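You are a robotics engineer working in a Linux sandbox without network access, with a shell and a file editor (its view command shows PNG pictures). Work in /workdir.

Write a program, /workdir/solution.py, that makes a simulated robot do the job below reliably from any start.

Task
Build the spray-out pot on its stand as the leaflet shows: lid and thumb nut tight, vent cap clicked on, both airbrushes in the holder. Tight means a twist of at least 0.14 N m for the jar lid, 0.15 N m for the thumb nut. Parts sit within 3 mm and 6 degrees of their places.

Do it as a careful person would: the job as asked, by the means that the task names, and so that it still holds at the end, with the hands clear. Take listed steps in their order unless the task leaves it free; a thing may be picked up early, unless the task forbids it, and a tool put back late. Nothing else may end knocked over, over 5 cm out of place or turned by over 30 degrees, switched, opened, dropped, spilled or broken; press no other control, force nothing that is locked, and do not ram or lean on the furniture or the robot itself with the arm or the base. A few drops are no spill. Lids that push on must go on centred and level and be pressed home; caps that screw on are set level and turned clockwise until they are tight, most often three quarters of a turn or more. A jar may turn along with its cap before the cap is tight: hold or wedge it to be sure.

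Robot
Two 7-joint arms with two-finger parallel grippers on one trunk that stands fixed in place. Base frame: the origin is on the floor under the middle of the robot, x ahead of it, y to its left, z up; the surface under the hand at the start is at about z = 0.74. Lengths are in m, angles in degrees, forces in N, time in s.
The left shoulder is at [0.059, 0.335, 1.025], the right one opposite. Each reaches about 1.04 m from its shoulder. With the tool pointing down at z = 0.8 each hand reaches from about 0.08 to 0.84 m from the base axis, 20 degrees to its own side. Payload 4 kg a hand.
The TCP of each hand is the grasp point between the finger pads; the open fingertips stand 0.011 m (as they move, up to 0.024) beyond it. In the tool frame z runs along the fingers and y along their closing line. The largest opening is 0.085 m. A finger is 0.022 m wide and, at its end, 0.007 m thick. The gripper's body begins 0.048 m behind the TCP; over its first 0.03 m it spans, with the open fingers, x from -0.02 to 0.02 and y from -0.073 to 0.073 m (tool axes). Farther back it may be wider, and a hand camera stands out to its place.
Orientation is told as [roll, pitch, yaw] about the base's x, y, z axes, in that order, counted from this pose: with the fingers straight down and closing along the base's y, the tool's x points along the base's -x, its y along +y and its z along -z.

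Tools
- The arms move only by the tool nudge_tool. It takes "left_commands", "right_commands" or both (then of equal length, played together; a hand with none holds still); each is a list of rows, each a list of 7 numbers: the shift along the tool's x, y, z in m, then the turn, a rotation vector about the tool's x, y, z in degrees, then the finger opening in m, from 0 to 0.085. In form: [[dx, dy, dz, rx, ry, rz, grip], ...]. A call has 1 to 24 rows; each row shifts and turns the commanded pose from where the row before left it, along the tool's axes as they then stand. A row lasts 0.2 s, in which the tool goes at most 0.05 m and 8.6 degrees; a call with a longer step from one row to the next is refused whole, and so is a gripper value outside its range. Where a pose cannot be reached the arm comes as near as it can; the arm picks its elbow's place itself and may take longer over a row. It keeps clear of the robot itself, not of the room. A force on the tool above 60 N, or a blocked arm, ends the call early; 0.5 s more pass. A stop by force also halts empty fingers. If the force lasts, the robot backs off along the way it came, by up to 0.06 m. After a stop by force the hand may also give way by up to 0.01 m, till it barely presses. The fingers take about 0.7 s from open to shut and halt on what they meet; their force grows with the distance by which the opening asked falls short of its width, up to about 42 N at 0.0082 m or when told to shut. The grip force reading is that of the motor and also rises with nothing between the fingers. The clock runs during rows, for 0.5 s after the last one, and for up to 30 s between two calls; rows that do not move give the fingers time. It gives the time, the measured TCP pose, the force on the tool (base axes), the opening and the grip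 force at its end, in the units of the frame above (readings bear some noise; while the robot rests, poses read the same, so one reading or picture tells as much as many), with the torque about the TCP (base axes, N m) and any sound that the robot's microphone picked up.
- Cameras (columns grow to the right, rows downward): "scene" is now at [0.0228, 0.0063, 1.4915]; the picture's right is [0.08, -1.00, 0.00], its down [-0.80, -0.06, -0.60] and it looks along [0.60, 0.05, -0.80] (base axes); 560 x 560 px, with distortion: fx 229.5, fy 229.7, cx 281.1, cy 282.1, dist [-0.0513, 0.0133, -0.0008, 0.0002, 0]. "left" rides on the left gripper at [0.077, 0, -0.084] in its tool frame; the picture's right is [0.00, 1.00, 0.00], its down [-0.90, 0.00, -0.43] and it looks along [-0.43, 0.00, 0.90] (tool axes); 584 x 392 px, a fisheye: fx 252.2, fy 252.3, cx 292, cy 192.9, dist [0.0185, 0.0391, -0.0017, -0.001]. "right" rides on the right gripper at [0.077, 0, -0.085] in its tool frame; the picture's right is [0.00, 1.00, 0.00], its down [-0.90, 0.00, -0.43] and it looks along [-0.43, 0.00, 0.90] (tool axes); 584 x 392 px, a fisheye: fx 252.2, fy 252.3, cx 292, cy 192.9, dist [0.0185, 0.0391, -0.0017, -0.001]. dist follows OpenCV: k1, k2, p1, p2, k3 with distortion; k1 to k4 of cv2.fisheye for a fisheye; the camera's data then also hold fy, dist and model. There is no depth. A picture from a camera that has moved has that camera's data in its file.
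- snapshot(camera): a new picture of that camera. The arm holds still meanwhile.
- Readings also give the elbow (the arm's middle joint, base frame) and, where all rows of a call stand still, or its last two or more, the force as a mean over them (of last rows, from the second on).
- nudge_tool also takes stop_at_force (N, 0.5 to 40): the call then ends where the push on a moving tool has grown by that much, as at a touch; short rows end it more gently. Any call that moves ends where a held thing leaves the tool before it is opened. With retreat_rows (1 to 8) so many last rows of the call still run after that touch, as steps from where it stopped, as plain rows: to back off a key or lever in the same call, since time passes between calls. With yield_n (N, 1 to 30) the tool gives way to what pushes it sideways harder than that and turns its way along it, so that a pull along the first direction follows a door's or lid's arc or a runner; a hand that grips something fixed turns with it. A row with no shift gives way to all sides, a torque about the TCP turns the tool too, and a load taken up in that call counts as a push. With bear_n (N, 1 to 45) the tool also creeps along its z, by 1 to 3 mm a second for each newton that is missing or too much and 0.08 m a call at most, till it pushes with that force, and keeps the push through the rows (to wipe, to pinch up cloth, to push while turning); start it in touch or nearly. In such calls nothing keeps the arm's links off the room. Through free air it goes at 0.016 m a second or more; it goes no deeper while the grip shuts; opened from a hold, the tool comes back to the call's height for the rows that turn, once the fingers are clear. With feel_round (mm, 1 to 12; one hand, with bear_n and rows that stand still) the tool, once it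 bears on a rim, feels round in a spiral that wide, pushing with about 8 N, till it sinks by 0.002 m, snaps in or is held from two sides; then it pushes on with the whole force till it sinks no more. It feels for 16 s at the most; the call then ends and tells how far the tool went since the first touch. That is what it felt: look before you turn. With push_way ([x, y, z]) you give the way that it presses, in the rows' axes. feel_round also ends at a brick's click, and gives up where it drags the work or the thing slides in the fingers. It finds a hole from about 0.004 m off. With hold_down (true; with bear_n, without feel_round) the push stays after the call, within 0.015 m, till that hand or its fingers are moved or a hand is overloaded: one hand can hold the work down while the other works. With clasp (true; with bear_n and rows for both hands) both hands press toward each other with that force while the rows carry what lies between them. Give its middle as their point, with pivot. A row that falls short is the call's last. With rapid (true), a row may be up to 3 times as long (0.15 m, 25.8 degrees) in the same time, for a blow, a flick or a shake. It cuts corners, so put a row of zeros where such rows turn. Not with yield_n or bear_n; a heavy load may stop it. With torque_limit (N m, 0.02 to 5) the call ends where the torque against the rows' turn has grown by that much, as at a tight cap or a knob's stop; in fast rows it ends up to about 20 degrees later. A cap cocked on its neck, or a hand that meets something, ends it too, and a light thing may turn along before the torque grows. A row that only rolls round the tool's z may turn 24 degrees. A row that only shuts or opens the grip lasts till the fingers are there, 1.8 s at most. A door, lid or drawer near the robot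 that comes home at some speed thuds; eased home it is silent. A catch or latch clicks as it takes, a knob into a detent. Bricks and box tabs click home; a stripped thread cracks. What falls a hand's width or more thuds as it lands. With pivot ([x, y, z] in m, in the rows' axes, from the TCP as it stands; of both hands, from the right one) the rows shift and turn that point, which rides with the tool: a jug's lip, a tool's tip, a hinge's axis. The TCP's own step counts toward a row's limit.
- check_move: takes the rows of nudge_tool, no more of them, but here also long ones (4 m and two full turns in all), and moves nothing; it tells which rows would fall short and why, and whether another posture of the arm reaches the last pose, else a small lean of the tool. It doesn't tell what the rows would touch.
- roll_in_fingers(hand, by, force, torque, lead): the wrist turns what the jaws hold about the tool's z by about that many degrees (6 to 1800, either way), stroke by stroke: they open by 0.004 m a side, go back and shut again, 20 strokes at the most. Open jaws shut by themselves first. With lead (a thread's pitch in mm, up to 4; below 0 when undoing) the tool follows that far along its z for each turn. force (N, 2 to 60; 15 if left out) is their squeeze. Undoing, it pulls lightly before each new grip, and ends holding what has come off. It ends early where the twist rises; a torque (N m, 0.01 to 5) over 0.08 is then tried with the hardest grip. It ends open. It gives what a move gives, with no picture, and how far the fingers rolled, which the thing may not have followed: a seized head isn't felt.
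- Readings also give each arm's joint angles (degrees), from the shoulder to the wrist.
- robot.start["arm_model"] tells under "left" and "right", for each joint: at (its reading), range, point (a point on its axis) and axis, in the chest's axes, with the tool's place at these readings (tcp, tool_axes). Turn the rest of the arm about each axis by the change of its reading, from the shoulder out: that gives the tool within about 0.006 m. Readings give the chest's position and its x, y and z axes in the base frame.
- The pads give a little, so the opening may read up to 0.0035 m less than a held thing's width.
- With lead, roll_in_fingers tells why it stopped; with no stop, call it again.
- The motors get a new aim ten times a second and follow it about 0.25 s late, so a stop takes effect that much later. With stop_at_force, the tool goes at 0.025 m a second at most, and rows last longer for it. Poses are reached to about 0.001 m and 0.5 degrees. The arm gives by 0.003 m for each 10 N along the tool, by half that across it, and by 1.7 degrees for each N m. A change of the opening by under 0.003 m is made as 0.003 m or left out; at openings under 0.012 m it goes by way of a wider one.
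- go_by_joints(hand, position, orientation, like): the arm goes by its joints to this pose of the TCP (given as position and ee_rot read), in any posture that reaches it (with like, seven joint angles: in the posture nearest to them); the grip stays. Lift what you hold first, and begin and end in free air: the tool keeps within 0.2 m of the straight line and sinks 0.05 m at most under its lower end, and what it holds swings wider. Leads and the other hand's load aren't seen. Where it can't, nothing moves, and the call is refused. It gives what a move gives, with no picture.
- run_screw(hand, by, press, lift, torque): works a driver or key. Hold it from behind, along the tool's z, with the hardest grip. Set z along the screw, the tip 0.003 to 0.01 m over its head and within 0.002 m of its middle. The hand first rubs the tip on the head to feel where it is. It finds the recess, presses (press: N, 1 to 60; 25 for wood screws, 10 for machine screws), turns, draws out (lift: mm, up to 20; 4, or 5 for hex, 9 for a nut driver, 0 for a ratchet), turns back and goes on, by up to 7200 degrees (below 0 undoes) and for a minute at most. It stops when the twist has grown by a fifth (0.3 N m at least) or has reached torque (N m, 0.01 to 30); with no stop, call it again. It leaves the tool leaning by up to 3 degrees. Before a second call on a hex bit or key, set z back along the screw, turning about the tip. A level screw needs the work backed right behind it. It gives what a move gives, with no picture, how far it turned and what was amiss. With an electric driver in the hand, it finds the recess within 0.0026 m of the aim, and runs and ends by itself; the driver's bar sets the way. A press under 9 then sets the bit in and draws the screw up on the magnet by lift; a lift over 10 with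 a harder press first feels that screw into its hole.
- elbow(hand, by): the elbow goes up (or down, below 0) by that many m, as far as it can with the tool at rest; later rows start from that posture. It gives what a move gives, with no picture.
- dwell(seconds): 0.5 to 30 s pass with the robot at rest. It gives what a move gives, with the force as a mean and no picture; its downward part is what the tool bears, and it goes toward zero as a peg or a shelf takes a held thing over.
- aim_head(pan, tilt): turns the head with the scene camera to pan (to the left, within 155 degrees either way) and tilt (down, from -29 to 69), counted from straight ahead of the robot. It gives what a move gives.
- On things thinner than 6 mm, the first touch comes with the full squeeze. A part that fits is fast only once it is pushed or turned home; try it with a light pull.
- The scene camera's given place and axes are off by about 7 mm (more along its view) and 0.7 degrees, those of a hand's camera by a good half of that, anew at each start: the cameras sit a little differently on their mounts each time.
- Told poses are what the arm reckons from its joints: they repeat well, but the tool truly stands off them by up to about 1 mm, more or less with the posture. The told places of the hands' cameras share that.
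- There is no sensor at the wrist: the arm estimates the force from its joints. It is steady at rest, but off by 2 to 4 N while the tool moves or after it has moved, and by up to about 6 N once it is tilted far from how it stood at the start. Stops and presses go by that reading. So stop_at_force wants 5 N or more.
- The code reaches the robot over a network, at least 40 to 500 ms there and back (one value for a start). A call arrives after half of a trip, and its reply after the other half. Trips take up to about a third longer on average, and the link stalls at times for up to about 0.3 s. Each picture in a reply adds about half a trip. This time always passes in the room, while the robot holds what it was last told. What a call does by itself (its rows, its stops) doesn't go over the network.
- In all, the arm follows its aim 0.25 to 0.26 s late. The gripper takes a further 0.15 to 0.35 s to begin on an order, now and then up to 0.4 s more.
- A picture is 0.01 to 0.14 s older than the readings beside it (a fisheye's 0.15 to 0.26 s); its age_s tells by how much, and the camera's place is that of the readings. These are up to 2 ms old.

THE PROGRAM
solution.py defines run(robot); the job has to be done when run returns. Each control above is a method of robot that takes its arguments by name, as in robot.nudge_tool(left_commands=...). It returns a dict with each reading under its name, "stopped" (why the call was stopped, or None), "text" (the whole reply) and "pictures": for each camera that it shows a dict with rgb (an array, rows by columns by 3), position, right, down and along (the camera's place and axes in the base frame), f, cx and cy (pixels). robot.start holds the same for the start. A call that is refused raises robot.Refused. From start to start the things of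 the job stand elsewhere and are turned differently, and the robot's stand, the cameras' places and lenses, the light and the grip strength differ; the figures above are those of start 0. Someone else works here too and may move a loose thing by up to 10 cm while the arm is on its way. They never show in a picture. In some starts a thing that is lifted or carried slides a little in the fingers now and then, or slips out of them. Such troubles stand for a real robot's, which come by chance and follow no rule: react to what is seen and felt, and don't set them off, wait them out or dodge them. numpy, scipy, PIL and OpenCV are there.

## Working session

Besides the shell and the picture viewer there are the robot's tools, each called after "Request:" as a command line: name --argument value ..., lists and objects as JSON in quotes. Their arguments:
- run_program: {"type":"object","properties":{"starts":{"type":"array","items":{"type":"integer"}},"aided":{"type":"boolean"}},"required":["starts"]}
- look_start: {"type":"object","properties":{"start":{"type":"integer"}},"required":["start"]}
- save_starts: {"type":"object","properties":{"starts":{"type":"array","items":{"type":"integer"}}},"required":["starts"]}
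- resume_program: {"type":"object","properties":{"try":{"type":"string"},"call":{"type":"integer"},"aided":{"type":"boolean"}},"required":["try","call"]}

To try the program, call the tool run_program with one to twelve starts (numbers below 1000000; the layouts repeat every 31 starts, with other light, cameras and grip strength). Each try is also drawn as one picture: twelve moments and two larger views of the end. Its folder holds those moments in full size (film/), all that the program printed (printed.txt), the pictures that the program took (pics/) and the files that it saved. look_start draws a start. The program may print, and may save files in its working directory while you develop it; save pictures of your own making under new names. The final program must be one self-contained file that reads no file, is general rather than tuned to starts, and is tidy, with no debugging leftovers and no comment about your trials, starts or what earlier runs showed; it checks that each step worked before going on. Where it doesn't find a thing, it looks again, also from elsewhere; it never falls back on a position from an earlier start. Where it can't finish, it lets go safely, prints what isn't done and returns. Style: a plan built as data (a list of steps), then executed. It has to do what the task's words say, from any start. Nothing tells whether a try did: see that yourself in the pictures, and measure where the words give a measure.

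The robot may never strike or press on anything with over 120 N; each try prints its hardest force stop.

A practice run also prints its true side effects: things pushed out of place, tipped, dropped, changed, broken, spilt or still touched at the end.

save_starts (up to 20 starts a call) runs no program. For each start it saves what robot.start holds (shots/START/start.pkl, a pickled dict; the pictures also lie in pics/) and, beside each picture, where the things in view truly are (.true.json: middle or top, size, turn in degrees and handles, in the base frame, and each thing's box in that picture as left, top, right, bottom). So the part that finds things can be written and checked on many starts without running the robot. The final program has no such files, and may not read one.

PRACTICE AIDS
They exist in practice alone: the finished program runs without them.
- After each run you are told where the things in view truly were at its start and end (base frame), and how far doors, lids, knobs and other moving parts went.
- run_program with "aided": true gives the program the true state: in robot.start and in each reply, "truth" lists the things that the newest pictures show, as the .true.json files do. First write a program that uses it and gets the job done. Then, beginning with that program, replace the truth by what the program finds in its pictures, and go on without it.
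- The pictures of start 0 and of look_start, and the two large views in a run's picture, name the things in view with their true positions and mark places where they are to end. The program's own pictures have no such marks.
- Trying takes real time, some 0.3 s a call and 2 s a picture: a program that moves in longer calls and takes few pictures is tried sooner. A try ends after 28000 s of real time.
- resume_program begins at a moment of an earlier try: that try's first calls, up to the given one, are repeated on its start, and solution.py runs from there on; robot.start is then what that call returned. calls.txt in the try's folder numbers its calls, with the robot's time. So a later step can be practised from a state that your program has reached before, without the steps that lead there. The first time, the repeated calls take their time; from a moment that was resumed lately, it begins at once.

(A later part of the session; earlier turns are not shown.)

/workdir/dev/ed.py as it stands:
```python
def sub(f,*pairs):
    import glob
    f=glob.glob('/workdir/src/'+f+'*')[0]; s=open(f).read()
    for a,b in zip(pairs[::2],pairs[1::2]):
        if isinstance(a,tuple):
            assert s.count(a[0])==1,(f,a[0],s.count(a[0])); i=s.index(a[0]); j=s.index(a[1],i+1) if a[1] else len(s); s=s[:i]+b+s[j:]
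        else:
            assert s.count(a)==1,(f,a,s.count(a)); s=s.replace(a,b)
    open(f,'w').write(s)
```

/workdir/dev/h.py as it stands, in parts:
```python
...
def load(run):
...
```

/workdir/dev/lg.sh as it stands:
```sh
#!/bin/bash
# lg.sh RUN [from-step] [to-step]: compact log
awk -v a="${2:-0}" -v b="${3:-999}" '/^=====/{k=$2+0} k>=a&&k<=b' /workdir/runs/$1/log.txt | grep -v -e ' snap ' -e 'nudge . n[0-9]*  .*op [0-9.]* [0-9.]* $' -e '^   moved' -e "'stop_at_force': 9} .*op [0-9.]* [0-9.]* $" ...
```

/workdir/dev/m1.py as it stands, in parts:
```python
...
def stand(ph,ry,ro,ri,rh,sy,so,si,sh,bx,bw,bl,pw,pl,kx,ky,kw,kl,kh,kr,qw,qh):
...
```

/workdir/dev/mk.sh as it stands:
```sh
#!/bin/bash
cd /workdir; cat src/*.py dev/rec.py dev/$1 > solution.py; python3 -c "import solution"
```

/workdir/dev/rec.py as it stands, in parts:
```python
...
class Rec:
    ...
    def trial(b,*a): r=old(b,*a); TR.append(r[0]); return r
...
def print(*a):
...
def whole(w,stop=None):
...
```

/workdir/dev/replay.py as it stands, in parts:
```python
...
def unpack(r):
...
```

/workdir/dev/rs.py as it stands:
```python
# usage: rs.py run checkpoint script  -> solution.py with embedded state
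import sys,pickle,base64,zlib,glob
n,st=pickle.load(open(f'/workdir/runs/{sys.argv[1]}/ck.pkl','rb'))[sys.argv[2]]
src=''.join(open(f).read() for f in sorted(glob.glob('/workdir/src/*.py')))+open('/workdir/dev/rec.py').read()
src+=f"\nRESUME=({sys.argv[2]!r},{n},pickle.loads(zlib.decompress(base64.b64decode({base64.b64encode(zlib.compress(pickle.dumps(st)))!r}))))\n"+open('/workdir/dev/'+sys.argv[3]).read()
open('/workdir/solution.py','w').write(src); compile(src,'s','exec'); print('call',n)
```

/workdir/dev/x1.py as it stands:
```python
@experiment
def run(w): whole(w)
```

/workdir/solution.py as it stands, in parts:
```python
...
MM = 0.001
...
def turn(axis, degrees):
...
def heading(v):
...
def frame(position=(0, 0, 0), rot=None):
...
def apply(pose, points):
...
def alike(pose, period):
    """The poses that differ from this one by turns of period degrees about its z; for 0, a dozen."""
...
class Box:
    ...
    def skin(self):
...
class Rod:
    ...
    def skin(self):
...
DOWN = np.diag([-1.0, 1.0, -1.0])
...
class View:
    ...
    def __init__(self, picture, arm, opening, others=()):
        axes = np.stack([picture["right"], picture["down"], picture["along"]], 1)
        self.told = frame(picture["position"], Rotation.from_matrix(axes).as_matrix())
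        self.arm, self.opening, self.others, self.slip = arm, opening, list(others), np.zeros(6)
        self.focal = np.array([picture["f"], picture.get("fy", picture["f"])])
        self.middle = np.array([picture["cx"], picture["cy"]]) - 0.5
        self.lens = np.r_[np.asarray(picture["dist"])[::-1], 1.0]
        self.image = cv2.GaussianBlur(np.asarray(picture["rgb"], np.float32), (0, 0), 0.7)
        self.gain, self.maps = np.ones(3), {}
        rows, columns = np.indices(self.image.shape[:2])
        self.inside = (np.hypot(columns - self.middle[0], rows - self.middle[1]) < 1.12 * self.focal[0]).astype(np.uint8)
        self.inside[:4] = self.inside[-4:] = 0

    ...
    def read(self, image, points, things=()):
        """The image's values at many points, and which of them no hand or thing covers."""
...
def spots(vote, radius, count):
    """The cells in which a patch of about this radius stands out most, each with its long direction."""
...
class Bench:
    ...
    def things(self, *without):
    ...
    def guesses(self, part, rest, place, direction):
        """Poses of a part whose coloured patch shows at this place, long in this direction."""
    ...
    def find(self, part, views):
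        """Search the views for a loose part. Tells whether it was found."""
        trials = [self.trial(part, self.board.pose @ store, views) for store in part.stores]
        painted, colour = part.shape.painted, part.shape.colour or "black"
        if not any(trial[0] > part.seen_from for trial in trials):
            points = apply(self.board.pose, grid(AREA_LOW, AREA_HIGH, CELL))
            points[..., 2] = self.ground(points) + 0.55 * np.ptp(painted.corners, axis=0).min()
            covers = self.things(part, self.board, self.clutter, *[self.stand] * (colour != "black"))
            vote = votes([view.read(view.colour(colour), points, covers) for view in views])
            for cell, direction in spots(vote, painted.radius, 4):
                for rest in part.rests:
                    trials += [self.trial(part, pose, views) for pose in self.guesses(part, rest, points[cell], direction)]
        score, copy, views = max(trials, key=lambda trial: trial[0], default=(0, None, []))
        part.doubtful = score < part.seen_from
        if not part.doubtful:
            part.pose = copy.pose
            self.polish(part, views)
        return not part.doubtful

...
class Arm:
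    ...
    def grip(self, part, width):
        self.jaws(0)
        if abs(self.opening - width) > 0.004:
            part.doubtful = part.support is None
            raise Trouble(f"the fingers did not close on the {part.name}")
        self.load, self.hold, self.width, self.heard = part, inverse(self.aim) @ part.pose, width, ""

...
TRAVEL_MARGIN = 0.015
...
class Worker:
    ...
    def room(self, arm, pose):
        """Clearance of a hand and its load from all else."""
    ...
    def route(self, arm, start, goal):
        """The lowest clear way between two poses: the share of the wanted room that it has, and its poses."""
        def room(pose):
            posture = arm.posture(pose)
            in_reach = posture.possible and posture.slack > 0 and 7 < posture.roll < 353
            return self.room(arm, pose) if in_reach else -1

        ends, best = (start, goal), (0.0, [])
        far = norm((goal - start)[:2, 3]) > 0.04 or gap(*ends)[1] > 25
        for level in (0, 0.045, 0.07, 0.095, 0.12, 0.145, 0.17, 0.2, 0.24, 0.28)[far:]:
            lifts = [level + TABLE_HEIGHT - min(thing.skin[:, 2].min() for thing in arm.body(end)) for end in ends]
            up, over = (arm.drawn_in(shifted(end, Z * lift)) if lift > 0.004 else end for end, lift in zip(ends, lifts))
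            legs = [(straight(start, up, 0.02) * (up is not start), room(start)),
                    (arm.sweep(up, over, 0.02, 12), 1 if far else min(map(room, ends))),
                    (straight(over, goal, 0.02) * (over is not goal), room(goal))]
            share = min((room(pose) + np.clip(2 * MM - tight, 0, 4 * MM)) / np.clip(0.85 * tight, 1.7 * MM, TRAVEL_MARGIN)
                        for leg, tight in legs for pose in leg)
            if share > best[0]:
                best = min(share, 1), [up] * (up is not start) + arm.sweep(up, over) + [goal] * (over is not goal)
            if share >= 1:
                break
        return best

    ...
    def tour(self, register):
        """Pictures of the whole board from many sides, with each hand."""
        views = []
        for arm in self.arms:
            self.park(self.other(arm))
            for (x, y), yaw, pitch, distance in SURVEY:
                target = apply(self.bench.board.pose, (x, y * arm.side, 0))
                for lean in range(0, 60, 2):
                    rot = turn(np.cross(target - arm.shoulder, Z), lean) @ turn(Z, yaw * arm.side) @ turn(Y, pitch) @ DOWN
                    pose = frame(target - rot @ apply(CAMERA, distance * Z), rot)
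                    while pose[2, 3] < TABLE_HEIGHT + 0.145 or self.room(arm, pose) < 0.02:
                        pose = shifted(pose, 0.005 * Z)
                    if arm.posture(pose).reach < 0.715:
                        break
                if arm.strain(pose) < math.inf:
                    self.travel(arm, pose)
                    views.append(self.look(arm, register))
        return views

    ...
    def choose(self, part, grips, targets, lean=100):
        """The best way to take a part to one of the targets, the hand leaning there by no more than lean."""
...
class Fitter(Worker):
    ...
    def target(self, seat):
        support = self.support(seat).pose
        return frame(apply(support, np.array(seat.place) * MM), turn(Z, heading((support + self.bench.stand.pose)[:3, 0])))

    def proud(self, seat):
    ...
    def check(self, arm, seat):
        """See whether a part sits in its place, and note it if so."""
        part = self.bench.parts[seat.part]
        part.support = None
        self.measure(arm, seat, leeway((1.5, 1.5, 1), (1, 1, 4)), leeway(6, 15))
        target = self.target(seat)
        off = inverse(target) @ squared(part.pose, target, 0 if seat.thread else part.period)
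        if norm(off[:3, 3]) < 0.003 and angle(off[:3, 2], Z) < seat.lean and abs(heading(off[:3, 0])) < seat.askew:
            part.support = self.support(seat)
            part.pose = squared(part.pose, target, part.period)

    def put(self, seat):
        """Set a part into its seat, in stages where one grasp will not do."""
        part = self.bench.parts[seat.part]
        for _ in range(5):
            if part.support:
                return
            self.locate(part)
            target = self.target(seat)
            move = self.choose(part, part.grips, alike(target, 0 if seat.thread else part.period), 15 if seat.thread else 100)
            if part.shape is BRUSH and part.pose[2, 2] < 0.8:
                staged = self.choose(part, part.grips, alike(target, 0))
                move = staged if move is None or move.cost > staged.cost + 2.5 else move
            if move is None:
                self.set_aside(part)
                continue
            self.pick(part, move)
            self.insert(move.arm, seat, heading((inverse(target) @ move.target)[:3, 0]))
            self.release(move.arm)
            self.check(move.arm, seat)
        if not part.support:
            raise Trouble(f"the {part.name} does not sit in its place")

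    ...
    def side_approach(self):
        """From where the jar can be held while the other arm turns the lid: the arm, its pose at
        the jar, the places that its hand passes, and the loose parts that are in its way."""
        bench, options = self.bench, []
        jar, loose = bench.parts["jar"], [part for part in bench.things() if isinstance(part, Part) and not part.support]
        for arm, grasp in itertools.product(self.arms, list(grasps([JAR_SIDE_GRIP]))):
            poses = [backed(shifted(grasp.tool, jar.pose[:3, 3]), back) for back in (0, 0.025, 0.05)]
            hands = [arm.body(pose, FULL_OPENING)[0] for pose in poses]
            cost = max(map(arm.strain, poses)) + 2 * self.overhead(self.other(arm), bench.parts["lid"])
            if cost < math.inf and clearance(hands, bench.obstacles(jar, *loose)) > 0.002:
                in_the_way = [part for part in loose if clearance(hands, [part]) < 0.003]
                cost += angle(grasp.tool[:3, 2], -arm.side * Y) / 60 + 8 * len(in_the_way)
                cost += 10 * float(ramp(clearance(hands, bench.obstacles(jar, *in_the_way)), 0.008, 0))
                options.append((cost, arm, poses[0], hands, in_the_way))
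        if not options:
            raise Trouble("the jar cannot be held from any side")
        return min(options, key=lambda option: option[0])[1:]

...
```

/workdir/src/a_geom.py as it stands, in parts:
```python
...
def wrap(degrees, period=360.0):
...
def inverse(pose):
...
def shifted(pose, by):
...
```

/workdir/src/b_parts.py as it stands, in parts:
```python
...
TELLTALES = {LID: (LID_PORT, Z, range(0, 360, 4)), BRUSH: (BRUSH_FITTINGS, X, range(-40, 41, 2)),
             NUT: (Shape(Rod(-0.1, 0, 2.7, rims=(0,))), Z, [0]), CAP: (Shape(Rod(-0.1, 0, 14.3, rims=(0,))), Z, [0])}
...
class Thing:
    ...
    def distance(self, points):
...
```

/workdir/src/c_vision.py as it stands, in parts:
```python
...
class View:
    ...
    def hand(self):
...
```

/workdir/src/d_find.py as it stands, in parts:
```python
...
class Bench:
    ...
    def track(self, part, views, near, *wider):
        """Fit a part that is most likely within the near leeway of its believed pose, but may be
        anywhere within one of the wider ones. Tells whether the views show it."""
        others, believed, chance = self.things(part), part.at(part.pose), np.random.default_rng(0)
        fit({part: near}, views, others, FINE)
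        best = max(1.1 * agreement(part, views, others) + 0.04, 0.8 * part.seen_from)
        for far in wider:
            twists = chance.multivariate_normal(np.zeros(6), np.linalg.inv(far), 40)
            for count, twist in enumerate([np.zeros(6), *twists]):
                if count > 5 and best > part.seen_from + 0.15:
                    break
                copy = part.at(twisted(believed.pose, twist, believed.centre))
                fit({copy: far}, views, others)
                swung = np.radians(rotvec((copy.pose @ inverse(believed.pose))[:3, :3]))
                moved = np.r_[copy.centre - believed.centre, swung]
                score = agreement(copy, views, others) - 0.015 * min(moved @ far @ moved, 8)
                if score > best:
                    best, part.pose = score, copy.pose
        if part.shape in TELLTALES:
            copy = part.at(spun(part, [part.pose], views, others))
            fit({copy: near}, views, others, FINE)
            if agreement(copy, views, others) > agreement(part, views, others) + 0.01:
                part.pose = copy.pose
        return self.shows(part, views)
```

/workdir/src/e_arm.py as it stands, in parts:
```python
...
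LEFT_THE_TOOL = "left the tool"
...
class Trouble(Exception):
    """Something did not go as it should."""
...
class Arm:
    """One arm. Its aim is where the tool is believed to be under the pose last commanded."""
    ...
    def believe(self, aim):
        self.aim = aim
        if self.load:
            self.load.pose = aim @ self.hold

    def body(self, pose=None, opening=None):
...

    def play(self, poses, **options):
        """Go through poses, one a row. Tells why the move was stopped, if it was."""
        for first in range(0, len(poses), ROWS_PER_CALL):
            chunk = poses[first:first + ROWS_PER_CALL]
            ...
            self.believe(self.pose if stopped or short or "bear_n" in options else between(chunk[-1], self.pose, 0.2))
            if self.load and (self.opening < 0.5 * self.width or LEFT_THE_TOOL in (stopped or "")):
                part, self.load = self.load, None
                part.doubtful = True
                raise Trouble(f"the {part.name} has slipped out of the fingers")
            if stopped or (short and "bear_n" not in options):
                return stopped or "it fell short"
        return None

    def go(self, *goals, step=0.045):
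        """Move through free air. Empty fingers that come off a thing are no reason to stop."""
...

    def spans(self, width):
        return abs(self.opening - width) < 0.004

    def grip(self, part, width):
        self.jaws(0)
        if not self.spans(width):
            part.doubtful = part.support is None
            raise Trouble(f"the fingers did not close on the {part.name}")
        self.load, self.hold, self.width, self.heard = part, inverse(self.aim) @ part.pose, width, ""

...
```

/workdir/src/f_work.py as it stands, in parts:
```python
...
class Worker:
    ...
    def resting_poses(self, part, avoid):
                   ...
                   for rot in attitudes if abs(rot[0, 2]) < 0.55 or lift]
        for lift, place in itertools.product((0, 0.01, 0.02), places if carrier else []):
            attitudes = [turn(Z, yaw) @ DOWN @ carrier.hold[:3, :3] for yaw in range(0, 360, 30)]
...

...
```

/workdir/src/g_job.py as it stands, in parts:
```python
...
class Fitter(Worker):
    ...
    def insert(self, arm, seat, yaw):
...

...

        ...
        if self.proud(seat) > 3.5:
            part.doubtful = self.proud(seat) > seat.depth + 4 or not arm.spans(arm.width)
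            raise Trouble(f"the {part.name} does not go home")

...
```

```bash
cd /workdir && cat src/a_geom.py
```

```text
import functools
import itertools
import math
from dataclasses import dataclass, field, replace
from typing import NamedTuple

import cv2
import numpy as np
from scipy.linalg import block_diag
from scipy.spatial.transform import Rotation

MM = 0.001
X, Y, Z = np.eye(3)
HANDS = ("left", "right")


# ---------------------------------------------------------------- poses

def unit(v):
    v = np.asarray(v, float)
    return v / (np.linalg.norm(v, axis=-1, keepdims=True) + 1e-12)


def norm(v):
    return float(np.linalg.norm(v))


def turn(axis, degrees):
    return cv2.Rodrigues(unit(axis) * math.radians(degrees))[0]


def rotvec(rot):
    """Rotation vector of a matrix, in degrees."""
    return Rotation.from_matrix(rot).as_rotvec(degrees=True)


def angle(a, b):
    return math.degrees(math.atan2(norm(np.cross(a, b)), float(np.dot(a, b))))


def swing(a, b):
    """The least rotation that takes direction a to direction b."""
    axis = np.cross(a, b)
    return turn(axis if norm(axis) > 1e-9 else X, angle(a, b))


def heading(v):
    return math.degrees(math.atan2(v[1], v[0]))


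def wrap(degrees, period=360.0):
    return (degrees + period / 2) % period - period / 2


def frame(position=(0, 0, 0), rot=None):
    pose = np.eye(4)
    pose[:3, 3] = position
    if rot is not None:
        pose[:3, :3] = rot
    return pose


def inverse(pose):
    return frame(-pose[:3, :3].T @ pose[:3, 3], pose[:3, :3].T)


def apply(pose, points):
    return np.asarray(points, float) @ pose[:3, :3].T + pose[:3, 3]


def shifted(pose, by):
    return frame(pose[:3, 3] + by, pose[:3, :3])


def turned(pose, rot, about):
    return frame(about + rot @ (pose[:3, 3] - about), rot @ pose[:3, :3])


def twisted(pose, twist, about):
    return shifted(turned(pose, cv2.Rodrigues(np.array(twist[3:6]))[0], about), twist[:3])


def gap(a, b):
    """Distance (m) and angle (degrees) between two poses."""
    return norm(a[:3, 3] - b[:3, 3]), norm(rotvec(a[:3, :3].T @ b[:3, :3]))


def alike(pose, period):
    """The poses that differ from this one by turns of period degrees about its z; for 0, a dozen."""
    return [pose @ frame(rot=turn(Z, yaw)) for yaw in range(0, 360, period or 30)]


def squared(pose, target, period):
    """The pose, turned about its z by whole periods (for 0, freely) to be most like the target."""
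    yaw = heading((inverse(pose) @ target)[:3, 0])
    return pose @ frame(rot=turn(Z, period * round(yaw / period) if period else yaw))


# ---------------------------------------------------------------- shapes (given in mm)

def along_line(a, b):
    count = int(np.clip(norm(b - a) / (1.7 * MM), 2, 36))
    points = a + np.outer((np.arange(count) + 0.5) / count, b - a)
    return points, np.tile(unit(b - a), (count, 1))


def joined(pairs):
    return tuple(np.concatenate(column) for column in zip(*pairs))


class Box:
    """A block; with hole set, only the rim of a square opening."""
    soft = False

    def __init__(self, centre, size, colour=None, rot=np.eye(3), hole=False):
        centre, half = np.array(centre) * MM, np.array(size) * MM / 2
        signs = np.array(list(itertools.product((-1, 1), repeat=3)))
        self.colour, self.hole = colour, hole
        self.corners = centre + (signs * half) @ rot.T
        self.normals = np.vstack([rot.T, -rot.T])
        self.offsets = self.normals @ centre + np.tile(half, 2)
        sides = [(i, j) for i, j in itertools.combinations(range(8), 2)
                 if (signs[i] != signs[j]).sum() == 1 and not (hole and signs[i, 2] < 0)]
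        self.creases = joined(along_line(self.corners[i], self.corners[j]) for i, j in sides)

    def edges(self, eye):
        return self.creases

    def skin(self):
        return np.vstack([self.corners, self.creases[0][1::4]])


class Rod:
    """A cylinder or cone from a to b (heights on the z axis, or points); with hole set, a rim.
    The edges of a soft one show only where they are part of the outline."""

    def __init__(self, a, b, radius, end_radius=None, colour=None, rims=(0, 1), hole=False, soft=False):
        self.ends = [(Z * e if np.isscalar(e) else np.array(e, float)) * MM for e in (a, b)]
        self.radii = np.array([radius, end_radius or radius]) * MM
        self.colour, self.hole, self.soft = colour, hole, soft
        length = norm(self.ends[1] - self.ends[0])
        self.axis = Z if hole else (self.ends[1] - self.ends[0]) / length
        self.slope = 0.0 if hole else (self.radii[1] - self.radii[0]) / length
        spokes = self.spokes(24)
        self.corners = np.vstack([e + r * spokes for e, r in zip(self.ends, self.radii)])
        mantle = unit(spokes - self.slope * self.axis)
        self.normals = np.vstack([mantle, -self.axis, self.axis])
        self.offsets = np.r_[np.sum(mantle * (self.ends[0] + 0.99 * self.radii[0] * spokes), 1),
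                             -self.axis @ self.ends[0], self.axis @ self.ends[1]]
        circles = [(np.zeros((0, 3)), np.zeros((0, 3)))]
        for k in (0,) if hole else rims:
            spokes = self.spokes(int(np.clip(3.7 * self.radii[k] / MM, 10, 80)))
            circles.append((self.ends[k] + self.radii[k] * spokes, np.cross(self.axis, spokes)))
        self.creases = joined(circles)

    def spokes(self, count):
        phases = np.arange(count) * 2 * math.pi / count
        return np.stack([np.cos(phases), np.sin(phases), 0 * phases], 1) @ swing(Z, self.axis).T

    def skin(self):
        feet, heads = np.split(self.corners, 2)
        rings = np.linspace(feet, heads, 2 + int(norm(self.ends[1] - self.ends[0]) / (12 * MM)))
        return rings[:, ::1 if self.radii.max() > 12 * MM else 3].reshape(-1, 3)

    def edges(self, eye):
        """The rims, and the two lines on which the mantle turns away from the eye."""
        if self.hole:
            return self.creases
        height = (eye - self.ends[0]) @ self.axis
        aside = eye - self.ends[0] - height * self.axis
        cosine = (self.radii[0] + self.slope * height) / (norm(aside) + 1e-9)
        if abs(cosine) > 0.97:
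            return self.creases
        across = math.sqrt(1 - cosine ** 2) * np.cross(self.axis, unit(aside))
        spokes = [cosine * unit(aside) + sign * across for sign in (-1, 1)]
        return joined([self.creases] + [along_line(self.ends[0] + self.radii[0] * s,
                                                   self.ends[1] + self.radii[1] * s) for s in spokes])


def rim(centre, radius):
    return Rod(centre, centre, radius, hole=True)


class Shape:
    """A rigid thing made of convex pieces."""

    def __init__(self, *pieces):
        self.pieces = pieces
        self.solids = [p for p in pieces if not p.hole]
        self.corners = np.vstack([p.corners for p in self.solids])
        self.centre = (self.corners.min(0) + self.corners.max(0)) / 2
        self.radius = np.linalg.norm(self.corners - self.centre, axis=1).max()
        self.normals = np.vstack([p.normals for p in self.solids])
        self.offsets = np.concatenate([p.offsets for p in self.solids])
        self.firsts = np.cumsum([0] + [len(p.offsets) for p in self.solids[:-1]])
        painted = [p for p in self.solids if p.colour]
        self.colour = painted[0].colour if painted else None
        self.painted = Shape(*painted) if 0 < len(painted) < len(self.solids) else self

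    def skin(self):
        """Points on the edges of all pieces, a few mm apart, for tests of clearance."""
        points = [p.skin() for p in self.solids]
        return np.vstack(points)

    def distance(self, points):
        """How far points lie outside (never more than the true distance)."""
        return np.maximum.reduceat(points @ self.normals.T - self.offsets, self.firsts, axis=1).min(1)

    def hides(self, points, eye, shrink=0.15 * MM):
        """Whether the shape stands between each point and the eye."""
        outside = points @ self.normals.T - self.offsets + shrink
        rate = (eye - points) @ self.normals.T
        cut = -outside / np.where(np.abs(rate) < 1e-12, 1e-12, rate)
        enter = np.maximum.reduceat(np.where(rate < 0, cut, 0.0), self.firsts, axis=1)
        leave = np.minimum.reduceat(np.where(rate < 0, 1.0, cut), self.firsts, axis=1)
        return (np.maximum(enter, 0.0) < np.minimum(leave, 1.0)).any(1)
```

```bash
cd /workdir && python3 - <<'E'
exec(open('/workdir/dev/ed.py').read())
sub('a','''        points = [p.skin() for p in self.solids]
        return np.vstack(points)
''','''        return np.vstack([p.skin() for p in self.solids])
''')
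sub('c','''        self.inside = (np.hypot(columns - self.middle[0], rows - self.middle[1]) < 1.12 * self.focal[0]).astype(np.uint8)
''','''        off_middle = np.hypot(columns - self.middle[0], rows - self.middle[1])
        self.inside = (off_middle < 1.12 * self.focal[0]).astype(np.uint8)
''')
sub('d','''            for cell, direction in spots(vote, painted.radius, 4):
                for rest in part.rests:
                    trials += [self.trial(part, pose, views) for pose in self.guesses(part, rest, points[cell], direction)]
''','''            for (cell, direction), rest in itertools.product(spots(vote, painted.radius, 4), part.rests):
                trials += [self.trial(part, pose, views) for pose in self.guesses(part, rest, points[cell], direction)]
''')
sub('f','''            share = min((room(pose) + np.clip(2 * MM - tight, 0, 4 * MM)) / np.clip(0.85 * tight, 1.7 * MM, TRAVEL_MARGIN)
                        for leg, tight in legs for pose in leg)
''','''            share = min((room(pose) + np.clip(2 * MM - tight, 0, 4 * MM))
                        / np.clip(0.85 * tight, 1.7 * MM, TRAVEL_MARGIN) for leg, tight in legs for pose in leg)
''','''                    rot = turn(np.cross(target - arm.shoulder, Z), lean) @ turn(Z, yaw * arm.side) @ turn(Y, pitch) @ DOWN
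''','''                    rot = turn(np.cross(target - arm.shoulder, Z), lean) @ wanted
''','''                for lean in range(0, 60, 2):
''','''                wanted = turn(Z, yaw * arm.side) @ turn(Y, pitch) @ DOWN
                for lean in range(0, 60, 2):
''')
sub('g','''        return frame(apply(support, np.array(seat.place) * MM), turn(Z, heading((support + self.bench.stand.pose)[:3, 0])))
''','''        yaw = heading((support + self.bench.stand.pose)[:3, 0])
        return frame(apply(support, np.array(seat.place) * MM), turn(Z, yaw))
''','''            move = self.choose(part, part.grips, alike(target, 0 if seat.thread else part.period), 15 if seat.thread else 100)
''','''            move = self.choose(part, part.grips, alike(target, period), lean)
''','''        part = self.bench.parts[seat.part]
        for _ in range(5):
''','''        part = self.bench.parts[seat.part]
        period, lean = (0, 15) if seat.thread else (part.period, 100)
        for _ in range(5):
''','''        bench, options = self.bench, []
        jar, loose = bench.parts["jar"], [part for part in bench.things() if isinstance(part, Part) and not part.support]
''','''        bench, jar, options = self.bench, self.bench.parts["jar"], []
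        loose = [part for part in bench.parts.values() if part.pose is not None and not part.support]
''')
E
cat src/*.py > solution.py; python3 - <<'E'
import re,ast
s=open('/workdir/solution.py').read(); t=ast.parse(s)
names=set()
for n in ast.walk(t):
    if isinstance(n,(ast.FunctionDef,ast.ClassDef)): names.add(n.name)
    if isinstance(n,ast.Name) and isinstance(n.ctx,ast.Store): names.add(n.id)
    if isinstance(n,ast.Attribute) and isinstance(n.ctx,ast.Store): names.add(n.attr)
    if isinstance(n,ast.arg): names.add(n.arg)
print([n for n in names if len(re.findall(r'\b'+n+r'\b',s))<2])
for f in ast.walk(t):
    if isinstance(f,ast.FunctionDef):
        st={n.id for n in ast.walk(f) if isinstance(n,ast.Name) and isinstance(n.ctx,ast.Store)}|{a.arg for a in f.args.args}
        ld={n.id for n in ast.walk(f) if isinstance(n,ast.Name) and isinstance(n.ctx,ast.Load)}
        u=st-ld-{'_','self'}
        if u: print(f.name,u)
print(max(map(len,s.split('\n'))))
E
tail -12 dev/rec.py | cut -c1-250; cd dev; time python3 sim.py 0 31 0.15 0.2 | tail -8 | cut -c1-220
```

```text
['wrap']
edges {'eye'}
120
def whole(w,stop=None):
    k0=int(RESUME[0]) if RESUME else 0; ok=True
    for k,step in enumerate(PLAN[:stop]):
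        if k<k0: continue
        mark(w,str(k)); log('STEP',step.words)
        if not w.carry_out(step): print('FAILED',step.words); ok=False; break
    mark(w,'99')
    for step in LET_GO:
        if not w.carry_out(step): print('FAILED',step.words)
    T=REC.snapshot(camera='scene').get('truth',[])
    for t in T: log('END',t['name'],t['centre'],t.get('yaw'),t.get('tilt'))
    print('done' if ok else 'NOT DONE')
9 ok 529 {} {j6: 20.76, elb: 1.02, arms: 0.2} [1x the right hand has no clear way] 20s
ok 31/31 calls 562 {'drop': 15, 'elbow': 228, 'slide': 35, 'aside': 9} cpu 20
real	5m26.055s
user	10m44.465s
sys	0m0.583s
```

```bash
cd /workdir && python3 - <<'E'
exec(open('/workdir/dev/ed.py').read())
sub('a','''def wrap(degrees, period=360.0):
    return (degrees + period / 2) % period - period / 2


''','')
for f in ('dev/h.py','dev/rec.py'): open(f,'a').write('\ndef wrap(d,p=360.): return (d+p/2)%p-p/2\n')
E
cat > dev/x12.py <<'E'
@experiment
def run(w):
    old=Arm.grip; once=[1]
    def grip(a,part,width):
        if once and part.name=='post':
            once.pop(); a.go(shifted(a.aim,0.034*Z),step=.008); old(a,part,.0095); a.width=width
        else: old(a,part,width)
    Arm.grip=grip
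    whole(w,9)
E
ls runs | grep 029; python3 dev/rs.py 029_start26 8 x12.py
```

```text
029_start11
029_start18
029_start19
029_start21
029_start23
029_start24
029_start25
029_start26
029_start27
029_start28
029_start29
029_start30
call 284
```

Request:
resume_program --try "029_start26" --call 284 --aided true

```text
start 26: the program ran to its end; ended at 627 s after 54 calls; force stops 0; side effects: p post is still touched; picture: runs/036_start26/film.png
truly, at the start (base frame, m): jar middle [0.732, 0.286, 0.78], turned -162.0 degrees; splash guard middle [0.514, 0.205, 0.765], turned 106.0 degrees; vent filter middle [0.482, 0.043, 0.754], turned 44.0 degrees; square post middle [0.708, -0.2, 0.8], turned -90.0 degrees; holder bar middle [0.726, 0.18, 0.754], turned 108.0 degrees; red-handled airbrush middle [0.592, -0.279, 0.751], turned -90.0 degrees; red-handled airbrush middle [0.566, -0.195, 0.78], turned -90.0 degrees; jar lid middle [0.522, 0.294, 0.763], turned 171.0 degrees; vent cap middle [0.617, 0.227, 0.756], turned -144.0 degrees; thumb nut middle [0.697, -0.001, 0.753], turned 110.0 degrees; pot stand middle [0.563, 0.05, 0.765], turned -90.0 degrees; pot board middle [0.608, 0.05, 0.751], turned -90.0 degrees; pad box middle [0.523, 0.555, 0.754], turned -2.0 degrees; polish tin middle [0.513, 0.635, 0.753], turned -90.0 degrees; pot leaflet middle [0.878, 0.05, 0.873], turned -90.0 degrees; ink middle [0.488, -0.445, 0.777], turned -90.0 degrees
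truly, at the end (base frame, m): jar middle [0.563, 0.112, 0.792], turned 133.0 degrees; square post middle [0.563, -0.015, 0.85], turned -90.0 degrees; holder bar middle [0.726, 0.18, 0.754], turned 108.0 degrees; red-handled airbrush middle [0.594, -0.281, 0.751], turned -130.0 degrees; red-handled airbrush middle [0.566, -0.194, 0.78], turned -92.0 degrees; jar lid middle [0.561, 0.112, 0.833], turned -88.0 degrees; vent cap middle [0.563, 0.112, 0.853], turned -158.0 degrees; thumb nut middle [0.697, -0.001, 0.753], turned 110.0 degrees; pot stand middle [0.563, 0.05, 0.765], turned -90.0 degrees; pot board middle [0.608, 0.05, 0.751], turned -90.0 degrees; pot leaflet middle [0.878, 0.05, 0.873], turned -90.0 degrees
set the post into its socket: the post has slid in the fingers
set the post into its socket: the post cannot be taken to a better place
FAILED set the post into its socket
take the hands away: the post cannot be taken to a better place
FAILED take the hands away
NOT DONE
```

```bash
cd /workdir && W=230 bash dev/lg.sh 036_start26 | head -60
```

```text
===== 8 284 t 0
CHOOSE post right cost -0.3 open 0.036 take-tilt 0 give-tilt 0 tool [ 0.   0.  76.1]
SHOWS ['pick'] post True [0.5] [ 707.5 -200.3  746.1] tilt 0.1 yaw -2.3 err [-0.4 -0.3 -0.2] true tilt 0 yaw -90.0
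  #298 t555.0 nudge r n5 {'stop_at_force': 9} [0.5632, -0.0071, 0.8935] [0.2, 0.2, 89.8] F [0.9, -0.9, -0.3] op 0.01 30.3 stopped in row 3 (right hand): TOUCH
  #304 t563.3 elbow l n0 {'by': 0.015} [0.5172, 0.1213, 0.917] [34.9, 33.0, 153.8] F [-1.3, -1.6, -0.1] op 0.0124 0.0 
SHOWS ['insert'] post True [0.54, 0.29] [563.3 -30.2 914.6] tilt 22.8 yaw 0.2 err [ -0.3   5.6 114.1] true tilt 12 yaw -90.0
   JUMP post [ 0.2 -1.5 81.2] [-22.5  -0.8   0.4] 2.6s
PRINT set the post into its socket: the post has slid in the fingers
CHOOSE post None 0.0s
CHOOSE post None 0.1s
CHOOSE post None 0.1s
CHOOSE post None 0.1s
CHOOSE post None 0.1s
CHOOSE post None 0.1s
CHOOSE post None 0.1s
CHOOSE post None 0.1s
CHOOSE post None 0.1s
CHOOSE post None 0.1s
CHOOSE post None 0.1s
CHOOSE post None 0.1s
CHOOSE post None 0.1s
CHOOSE post None 0.1s
CHOOSE post None 0.1s
CHOOSE post None 0.1s
CHOOSE post None 0.1s
PRINT set the post into its socket: the post cannot be taken to a better place
CHOOSE post None 0.0s
CHOOSE post None 0.1s
CHOOSE post None 0.1s
CHOOSE post None 0.1s
CHOOSE post None 0.1s
CHOOSE post None 0.1s
CHOOSE post None 0.1s
CHOOSE post None 0.1s
CHOOSE post None 0.1s
CHOOSE post None 0.1s
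CHOOSE post None 0.1s
CHOOSE post None 0.1s
CHOOSE post None 0.1s
CHOOSE post None 0.1s
CHOOSE post None 0.1s
CHOOSE post None 0.1s
CHOOSE post None 0.1s
PRINT set the post into its socket: the post cannot be taken to a better place
CHOOSE post None 0.0s
CHOOSE post None 0.1s
CHOOSE post None 0.1s
CHOOSE post None 0.1s
CHOOSE post None 0.1s
CHOOSE post None 0.1s
CHOOSE post None 0.1s
CHOOSE post None 0.1s
CHOOSE post None 0.1s
CHOOSE post None 0.1s
CHOOSE post None 0.1s
CHOOSE post None 0.1s
CHOOSE post None 0.1s
CHOOSE post None 0.1s
CHOOSE post None 0.1s
CHOOSE post None 0.1s
```

```bash
cd /workdir && python3 - <<'E'
exec(open('/workdir/dev/ed.py').read())
sub('d','''                if score > best:
                    best, part.pose = score, copy.pose
        if part.shape in TELLTALES:''','''                if score > best and all(view.hand.distance(copy.skin).min() > -3 * MM for view in views):
                    best, part.pose = score, copy.pose
        if part.shape in TELLTALES:''')
sub('f','itertools.product((0, 0.01, 0.02), places if carrier','itertools.product((0, 0.01, 0.02, 0.06), places if carrier')
sub('g',' > seat.depth + 4 or not arm.spans(arm.width)',' > seat.depth + 4')
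sub('e','''    def spans(self, width):
        return abs(self.opening - width) < 0.004

''','','if not self.spans(width):','if abs(self.opening - width) > 0.004:',
'''            if self.load and (self.opening < 0.5 * self.width or LEFT_THE_TOOL in (stopped or "")):
                part, self.load = self.load, None
                part.doubtful = True
                raise Trouble(f"the {part.name} has slipped out of the fingers")
''','''            if self.load:
                self.feel_load(stopped or "")
''','''    def play(self, poses, **options):''','''    def feel_load(self, stopped):
        """Tell from the opening whether the load is still in the fingers, and about where it was."""
        part = self.load
        if self.opening < 0.5 * self.width or LEFT_THE_TOOL in stopped:
            self.load, part.doubtful = None, True
            raise Trouble(f"the {part.name} has slipped out of the fingers")
        if self.opening < self.width - 0.003 and not part.support:
            self.width, part.doubtful = self.opening, True
            raise Trouble(f"the {part.name} has slid far in the fingers")

    def play(self, poses, **options):''',
'''        self.load, self.hold, self.width, self.heard = part, inverse(self.aim) @ part.pose, width, ""''',
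'''        self.load, self.hold, self.width, self.heard = part, inverse(self.aim) @ part.pose, self.opening, ""''')
E
grep -n "\.width" src/*.py | cut -c1-170
python3 - <<'E'
# how does the opening change while a part is held (dev logs)?
import pickle,glob,numpy as np,collections
for f in sorted(glob.glob('/workdir/runs/02[5-9]_*/calls.pkl')):
    C=pickle.load(open(f,'rb')); held={}; out=[]
    for n,(name,kw,r) in enumerate(C):
        if name!='nudge_tool' or isinstance(r,str): continue
        h='left' if 'left_commands' in kw else 'right'; g=kw[h+'_commands'][-1][6]; o=r[h+'_opening']
        if g==0:
            held.setdefault(h,[]).append(o)
        elif h in held:
            v=np.array(held.pop(h))*1000; w=v[v>0.5*v[0]]
            if len(w) and v[0]-w.min()>1.2: out.append(f'#{n} {v[0]:.1f}->{w.min():.1f}' + ('(out)' if len(w)<len(v) else ''))
    if out: print(f.split('/')[-2],out)
E
```

```text
src/e_arm.py:79:        self.load, self.hold, self.width, self.heard = None, None, 0.0, ""
src/e_arm.py:153:        if self.opening < 0.5 * self.width or LEFT_THE_TOOL in stopped:
src/e_arm.py:156:        if self.opening < self.width - 0.003 and not part.support:
src/e_arm.py:157:            self.width, part.doubtful = self.opening, True
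src/e_arm.py:219:        self.load, self.hold, self.width, self.heard = part, inverse(self.aim) @ part.pose, self.opening, ""
src/e_arm.py:255:        tip = fingertip(grip.width * MM)
src/e_arm.py:260:            yield Grasp(grip.base @ frame(rot=turn(Z, azimuth)) @ tool, grip.width * MM, grip.cost + abs(pitch) / 12)
src/f_work.py:235:        options = [(0, carrier, Grasp(inverse(carrier.hold), carrier.width, 0))] if carrier else []
src/f_work.py:244:            hands = [arm.body(pose, grasp.width + spare)[0] for pose in poses]
src/f_work.py:259:                clear = [clearance(arm.body(take, grasp.width + spare)[:1], [part]) > -0.3 * MM
src/f_work.py:266:                                      grasp.width + spare) for spare in spares)
src/f_work.py:296:        arm.grip(part, grasp.width)
src/g_job.py:141:        arm.jaws((part.grips[0].width + 17) * MM)
src/g_job.py:150:        arm.jaws((part.grips[0].width + 17) * MM)
src/g_job.py:206:        arm.grip(jar, JAR_SIDE_GRIP.width * MM)
029_start18 ['#364 25.5->24.1(out)']
```

```bash
cd /workdir && python3 dev/rs.py 029_start26 8 x12.py
```

```text
call 284
```

Request:
resume_program --try "029_start26" --call 284 --aided true

```text
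start 26: the program ran to its end; ended at 641 s after 67 calls; force stops 0; side effects: none; picture: runs/037_start26/film.png
truly, at the start (base frame, m): jar middle [0.732, 0.286, 0.78], turned -162.0 degrees; splash guard middle [0.514, 0.205, 0.765], turned 106.0 degrees; vent filter middle [0.482, 0.043, 0.754], turned 44.0 degrees; square post middle [0.708, -0.2, 0.8], turned -90.0 degrees; holder bar middle [0.726, 0.18, 0.754], turned 108.0 degrees; red-handled airbrush middle [0.592, -0.279, 0.751], turned -90.0 degrees; red-handled airbrush middle [0.566, -0.195, 0.78], turned -90.0 degrees; jar lid middle [0.522, 0.294, 0.763], turned 171.0 degrees; vent cap middle [0.617, 0.227, 0.756], turned -144.0 degrees; thumb nut middle [0.697, -0.001, 0.753], turned 110.0 degrees; pot stand middle [0.563, 0.05, 0.765], turned -90.0 degrees; pot board middle [0.608, 0.05, 0.751], turned -90.0 degrees; pad box middle [0.523, 0.555, 0.754], turned -2.0 degrees; polish tin middle [0.513, 0.635, 0.753], turned -90.0 degrees; pot leaflet middle [0.878, 0.05, 0.873], turned -90.0 degrees; ink middle [0.488, -0.445, 0.777], turned -90.0 degrees
truly, at the end (base frame, m): jar middle [0.563, 0.112, 0.792], turned 133.0 degrees; square post middle [0.563, -0.008, 0.812], turned -90.0 degrees; holder bar middle [0.726, 0.18, 0.754], turned 108.0 degrees; red-handled airbrush middle [0.594, -0.281, 0.751], turned -130.0 degrees; red-handled airbrush middle [0.566, -0.194, 0.78], turned -92.0 degrees; jar lid middle [0.561, 0.112, 0.833], turned -88.0 degrees; vent cap middle [0.563, 0.112, 0.853], turned -158.0 degrees; thumb nut middle [0.697, -0.001, 0.753], turned 110.0 degrees; thinner middle [0.493, -0.515, 0.777], turned -90.0 degrees; ink middle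 [0.488, -0.445, 0.777], turned -90.0 degrees; fixative middle [0.558, -0.48, 0.777], turned -90.0 degrees; pad box middle [0.523, 0.555, 0.754], turned -2.0 degrees; polish tin middle [0.513, 0.635, 0.753], turned -90.0 degrees; folded white t-shirt middle [0.353, -0.66, 0.771], turned -89.0 degrees; folded white t-shirt middle [0.363, -0.656, 0.75], turned -91.0 degrees; caddy middle [0.543, -0.665, 0.757], turned -90.0 degrees
truly, parts that move: brown carton right top flap turns from 90 (shut) to 0 (open) degrees: -0 at the start, -0 to -0 on the way, -0 at the end; brown carton right wall turns from 90 (shut) to 0 (open) degrees: 2 at the start, 2 to 2 on the way, 2 at the end; brown carton back top flap turns from 90 (shut) to 0 (open) degrees: 0 at the start, 0 to 0 on the way, 0 at the end
set the post into its socket: the post has slid far in the fingers
done
```

```bash
cd /workdir && W=170 bash dev/lg.sh 037_start26 | grep -v "None" | head -30; rm -rf src_bak3; cp -r src src_bak3; bash dev/mk.sh x1.py; df -h /workdir | tail -1; python3 -c "
print([31*(300+17*i)+k for i,k in enumerate((4,7,8,9,10,12,13,14,15,16,17,20))])"
```

```text
===== 8 284 t 0
CHOOSE post right cost -0.3 open 0.036 take-tilt 0 give-tilt 0 tool [ 0.   0.  76.1]
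SHOWS ['pick'] post True [0.5] [ 707.7 -200.4  746.1] tilt 0.1 yaw -2.1 err [-0.4 -0.3 -0.2] true tilt 0 yaw -90.0
PRINT set the post into its socket: the post has slid far in the fingers
CHOOSE post right cost 0.0 open 0.000 take-tilt 0 give-tilt 0 tool [ 0.   0.  76.1]
  #300 t561.0 nudge r n24 {'stop_at_force': 6} [0.6841, -0.1058, 0.8564] [0.0, -0.4, 89.5] F [0.7, -0.9, 0.8] op 0.01 31.1 stopped in row 21 (right hand): TOUCH
FIND post False [ 684.1 -105.3  746.3] tilt 0.4 yaw -0.5 [np.float64(0.1), np.float64(0.09), 0.0] err [ 1.1 -1.6 -0. ] true tilt 0 yaw -91.0 0.2s
SHOWS ['search'] post True [0.47, 0.58, 0.6] [ 682.3 -104.7  746.1] tilt 0.2 yaw -0.6 err [-0.7 -0.6 -0.2] true tilt 0 yaw -91.0
   JUMP post [-1.8  1.1 -0.2] [-0.6  0.  -0.1] 0.4s
CHOOSE post right cost -0.3 open 0.036 take-tilt 0 give-tilt 0 tool [ 0.   0.  76.1]
SHOWS ['pick'] post True [0.62] [ 682.5 -104.6  746.1] tilt 0.1 yaw 0.5 err [-0.5 -0.5 -0.2] true tilt 0 yaw -91.0
SHOWS ['insert'] post True [0.5, 0.34] [561.6  -8.  796.8] tilt 0.5 yaw 0.0 err [ 0.1 -0.   0.5] true tilt 0 yaw -90.0
  #338 t621.3 nudge r n20 {'stop_at_force': 6} [0.5627, -0.0088, 0.8346] [0.4, -0.1, -90.0] F [0.6, -0.3, 2.0] op 0.014 30.8 stopped in row 20 (right hand): TOUCH
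INSERTED post proud 0.3
SHOWS ['check'] post True [0.49, 0.4] [562.9  -9.  757.9] tilt 0.3 yaw 1.2 err [-0.2 -0.9 -0.4] true tilt 0 yaw -90.0
CHECK post True [ 0.7 -1.  -0.6]
===== 99 345 t 628.6
PRINT done
/dev/vda        252G  5.2G   76G   7% /
[9304, 9834, 10362, 10890, 11418, 11947, 12475, 13003, 13531, 14059, 14587, 15117]
```

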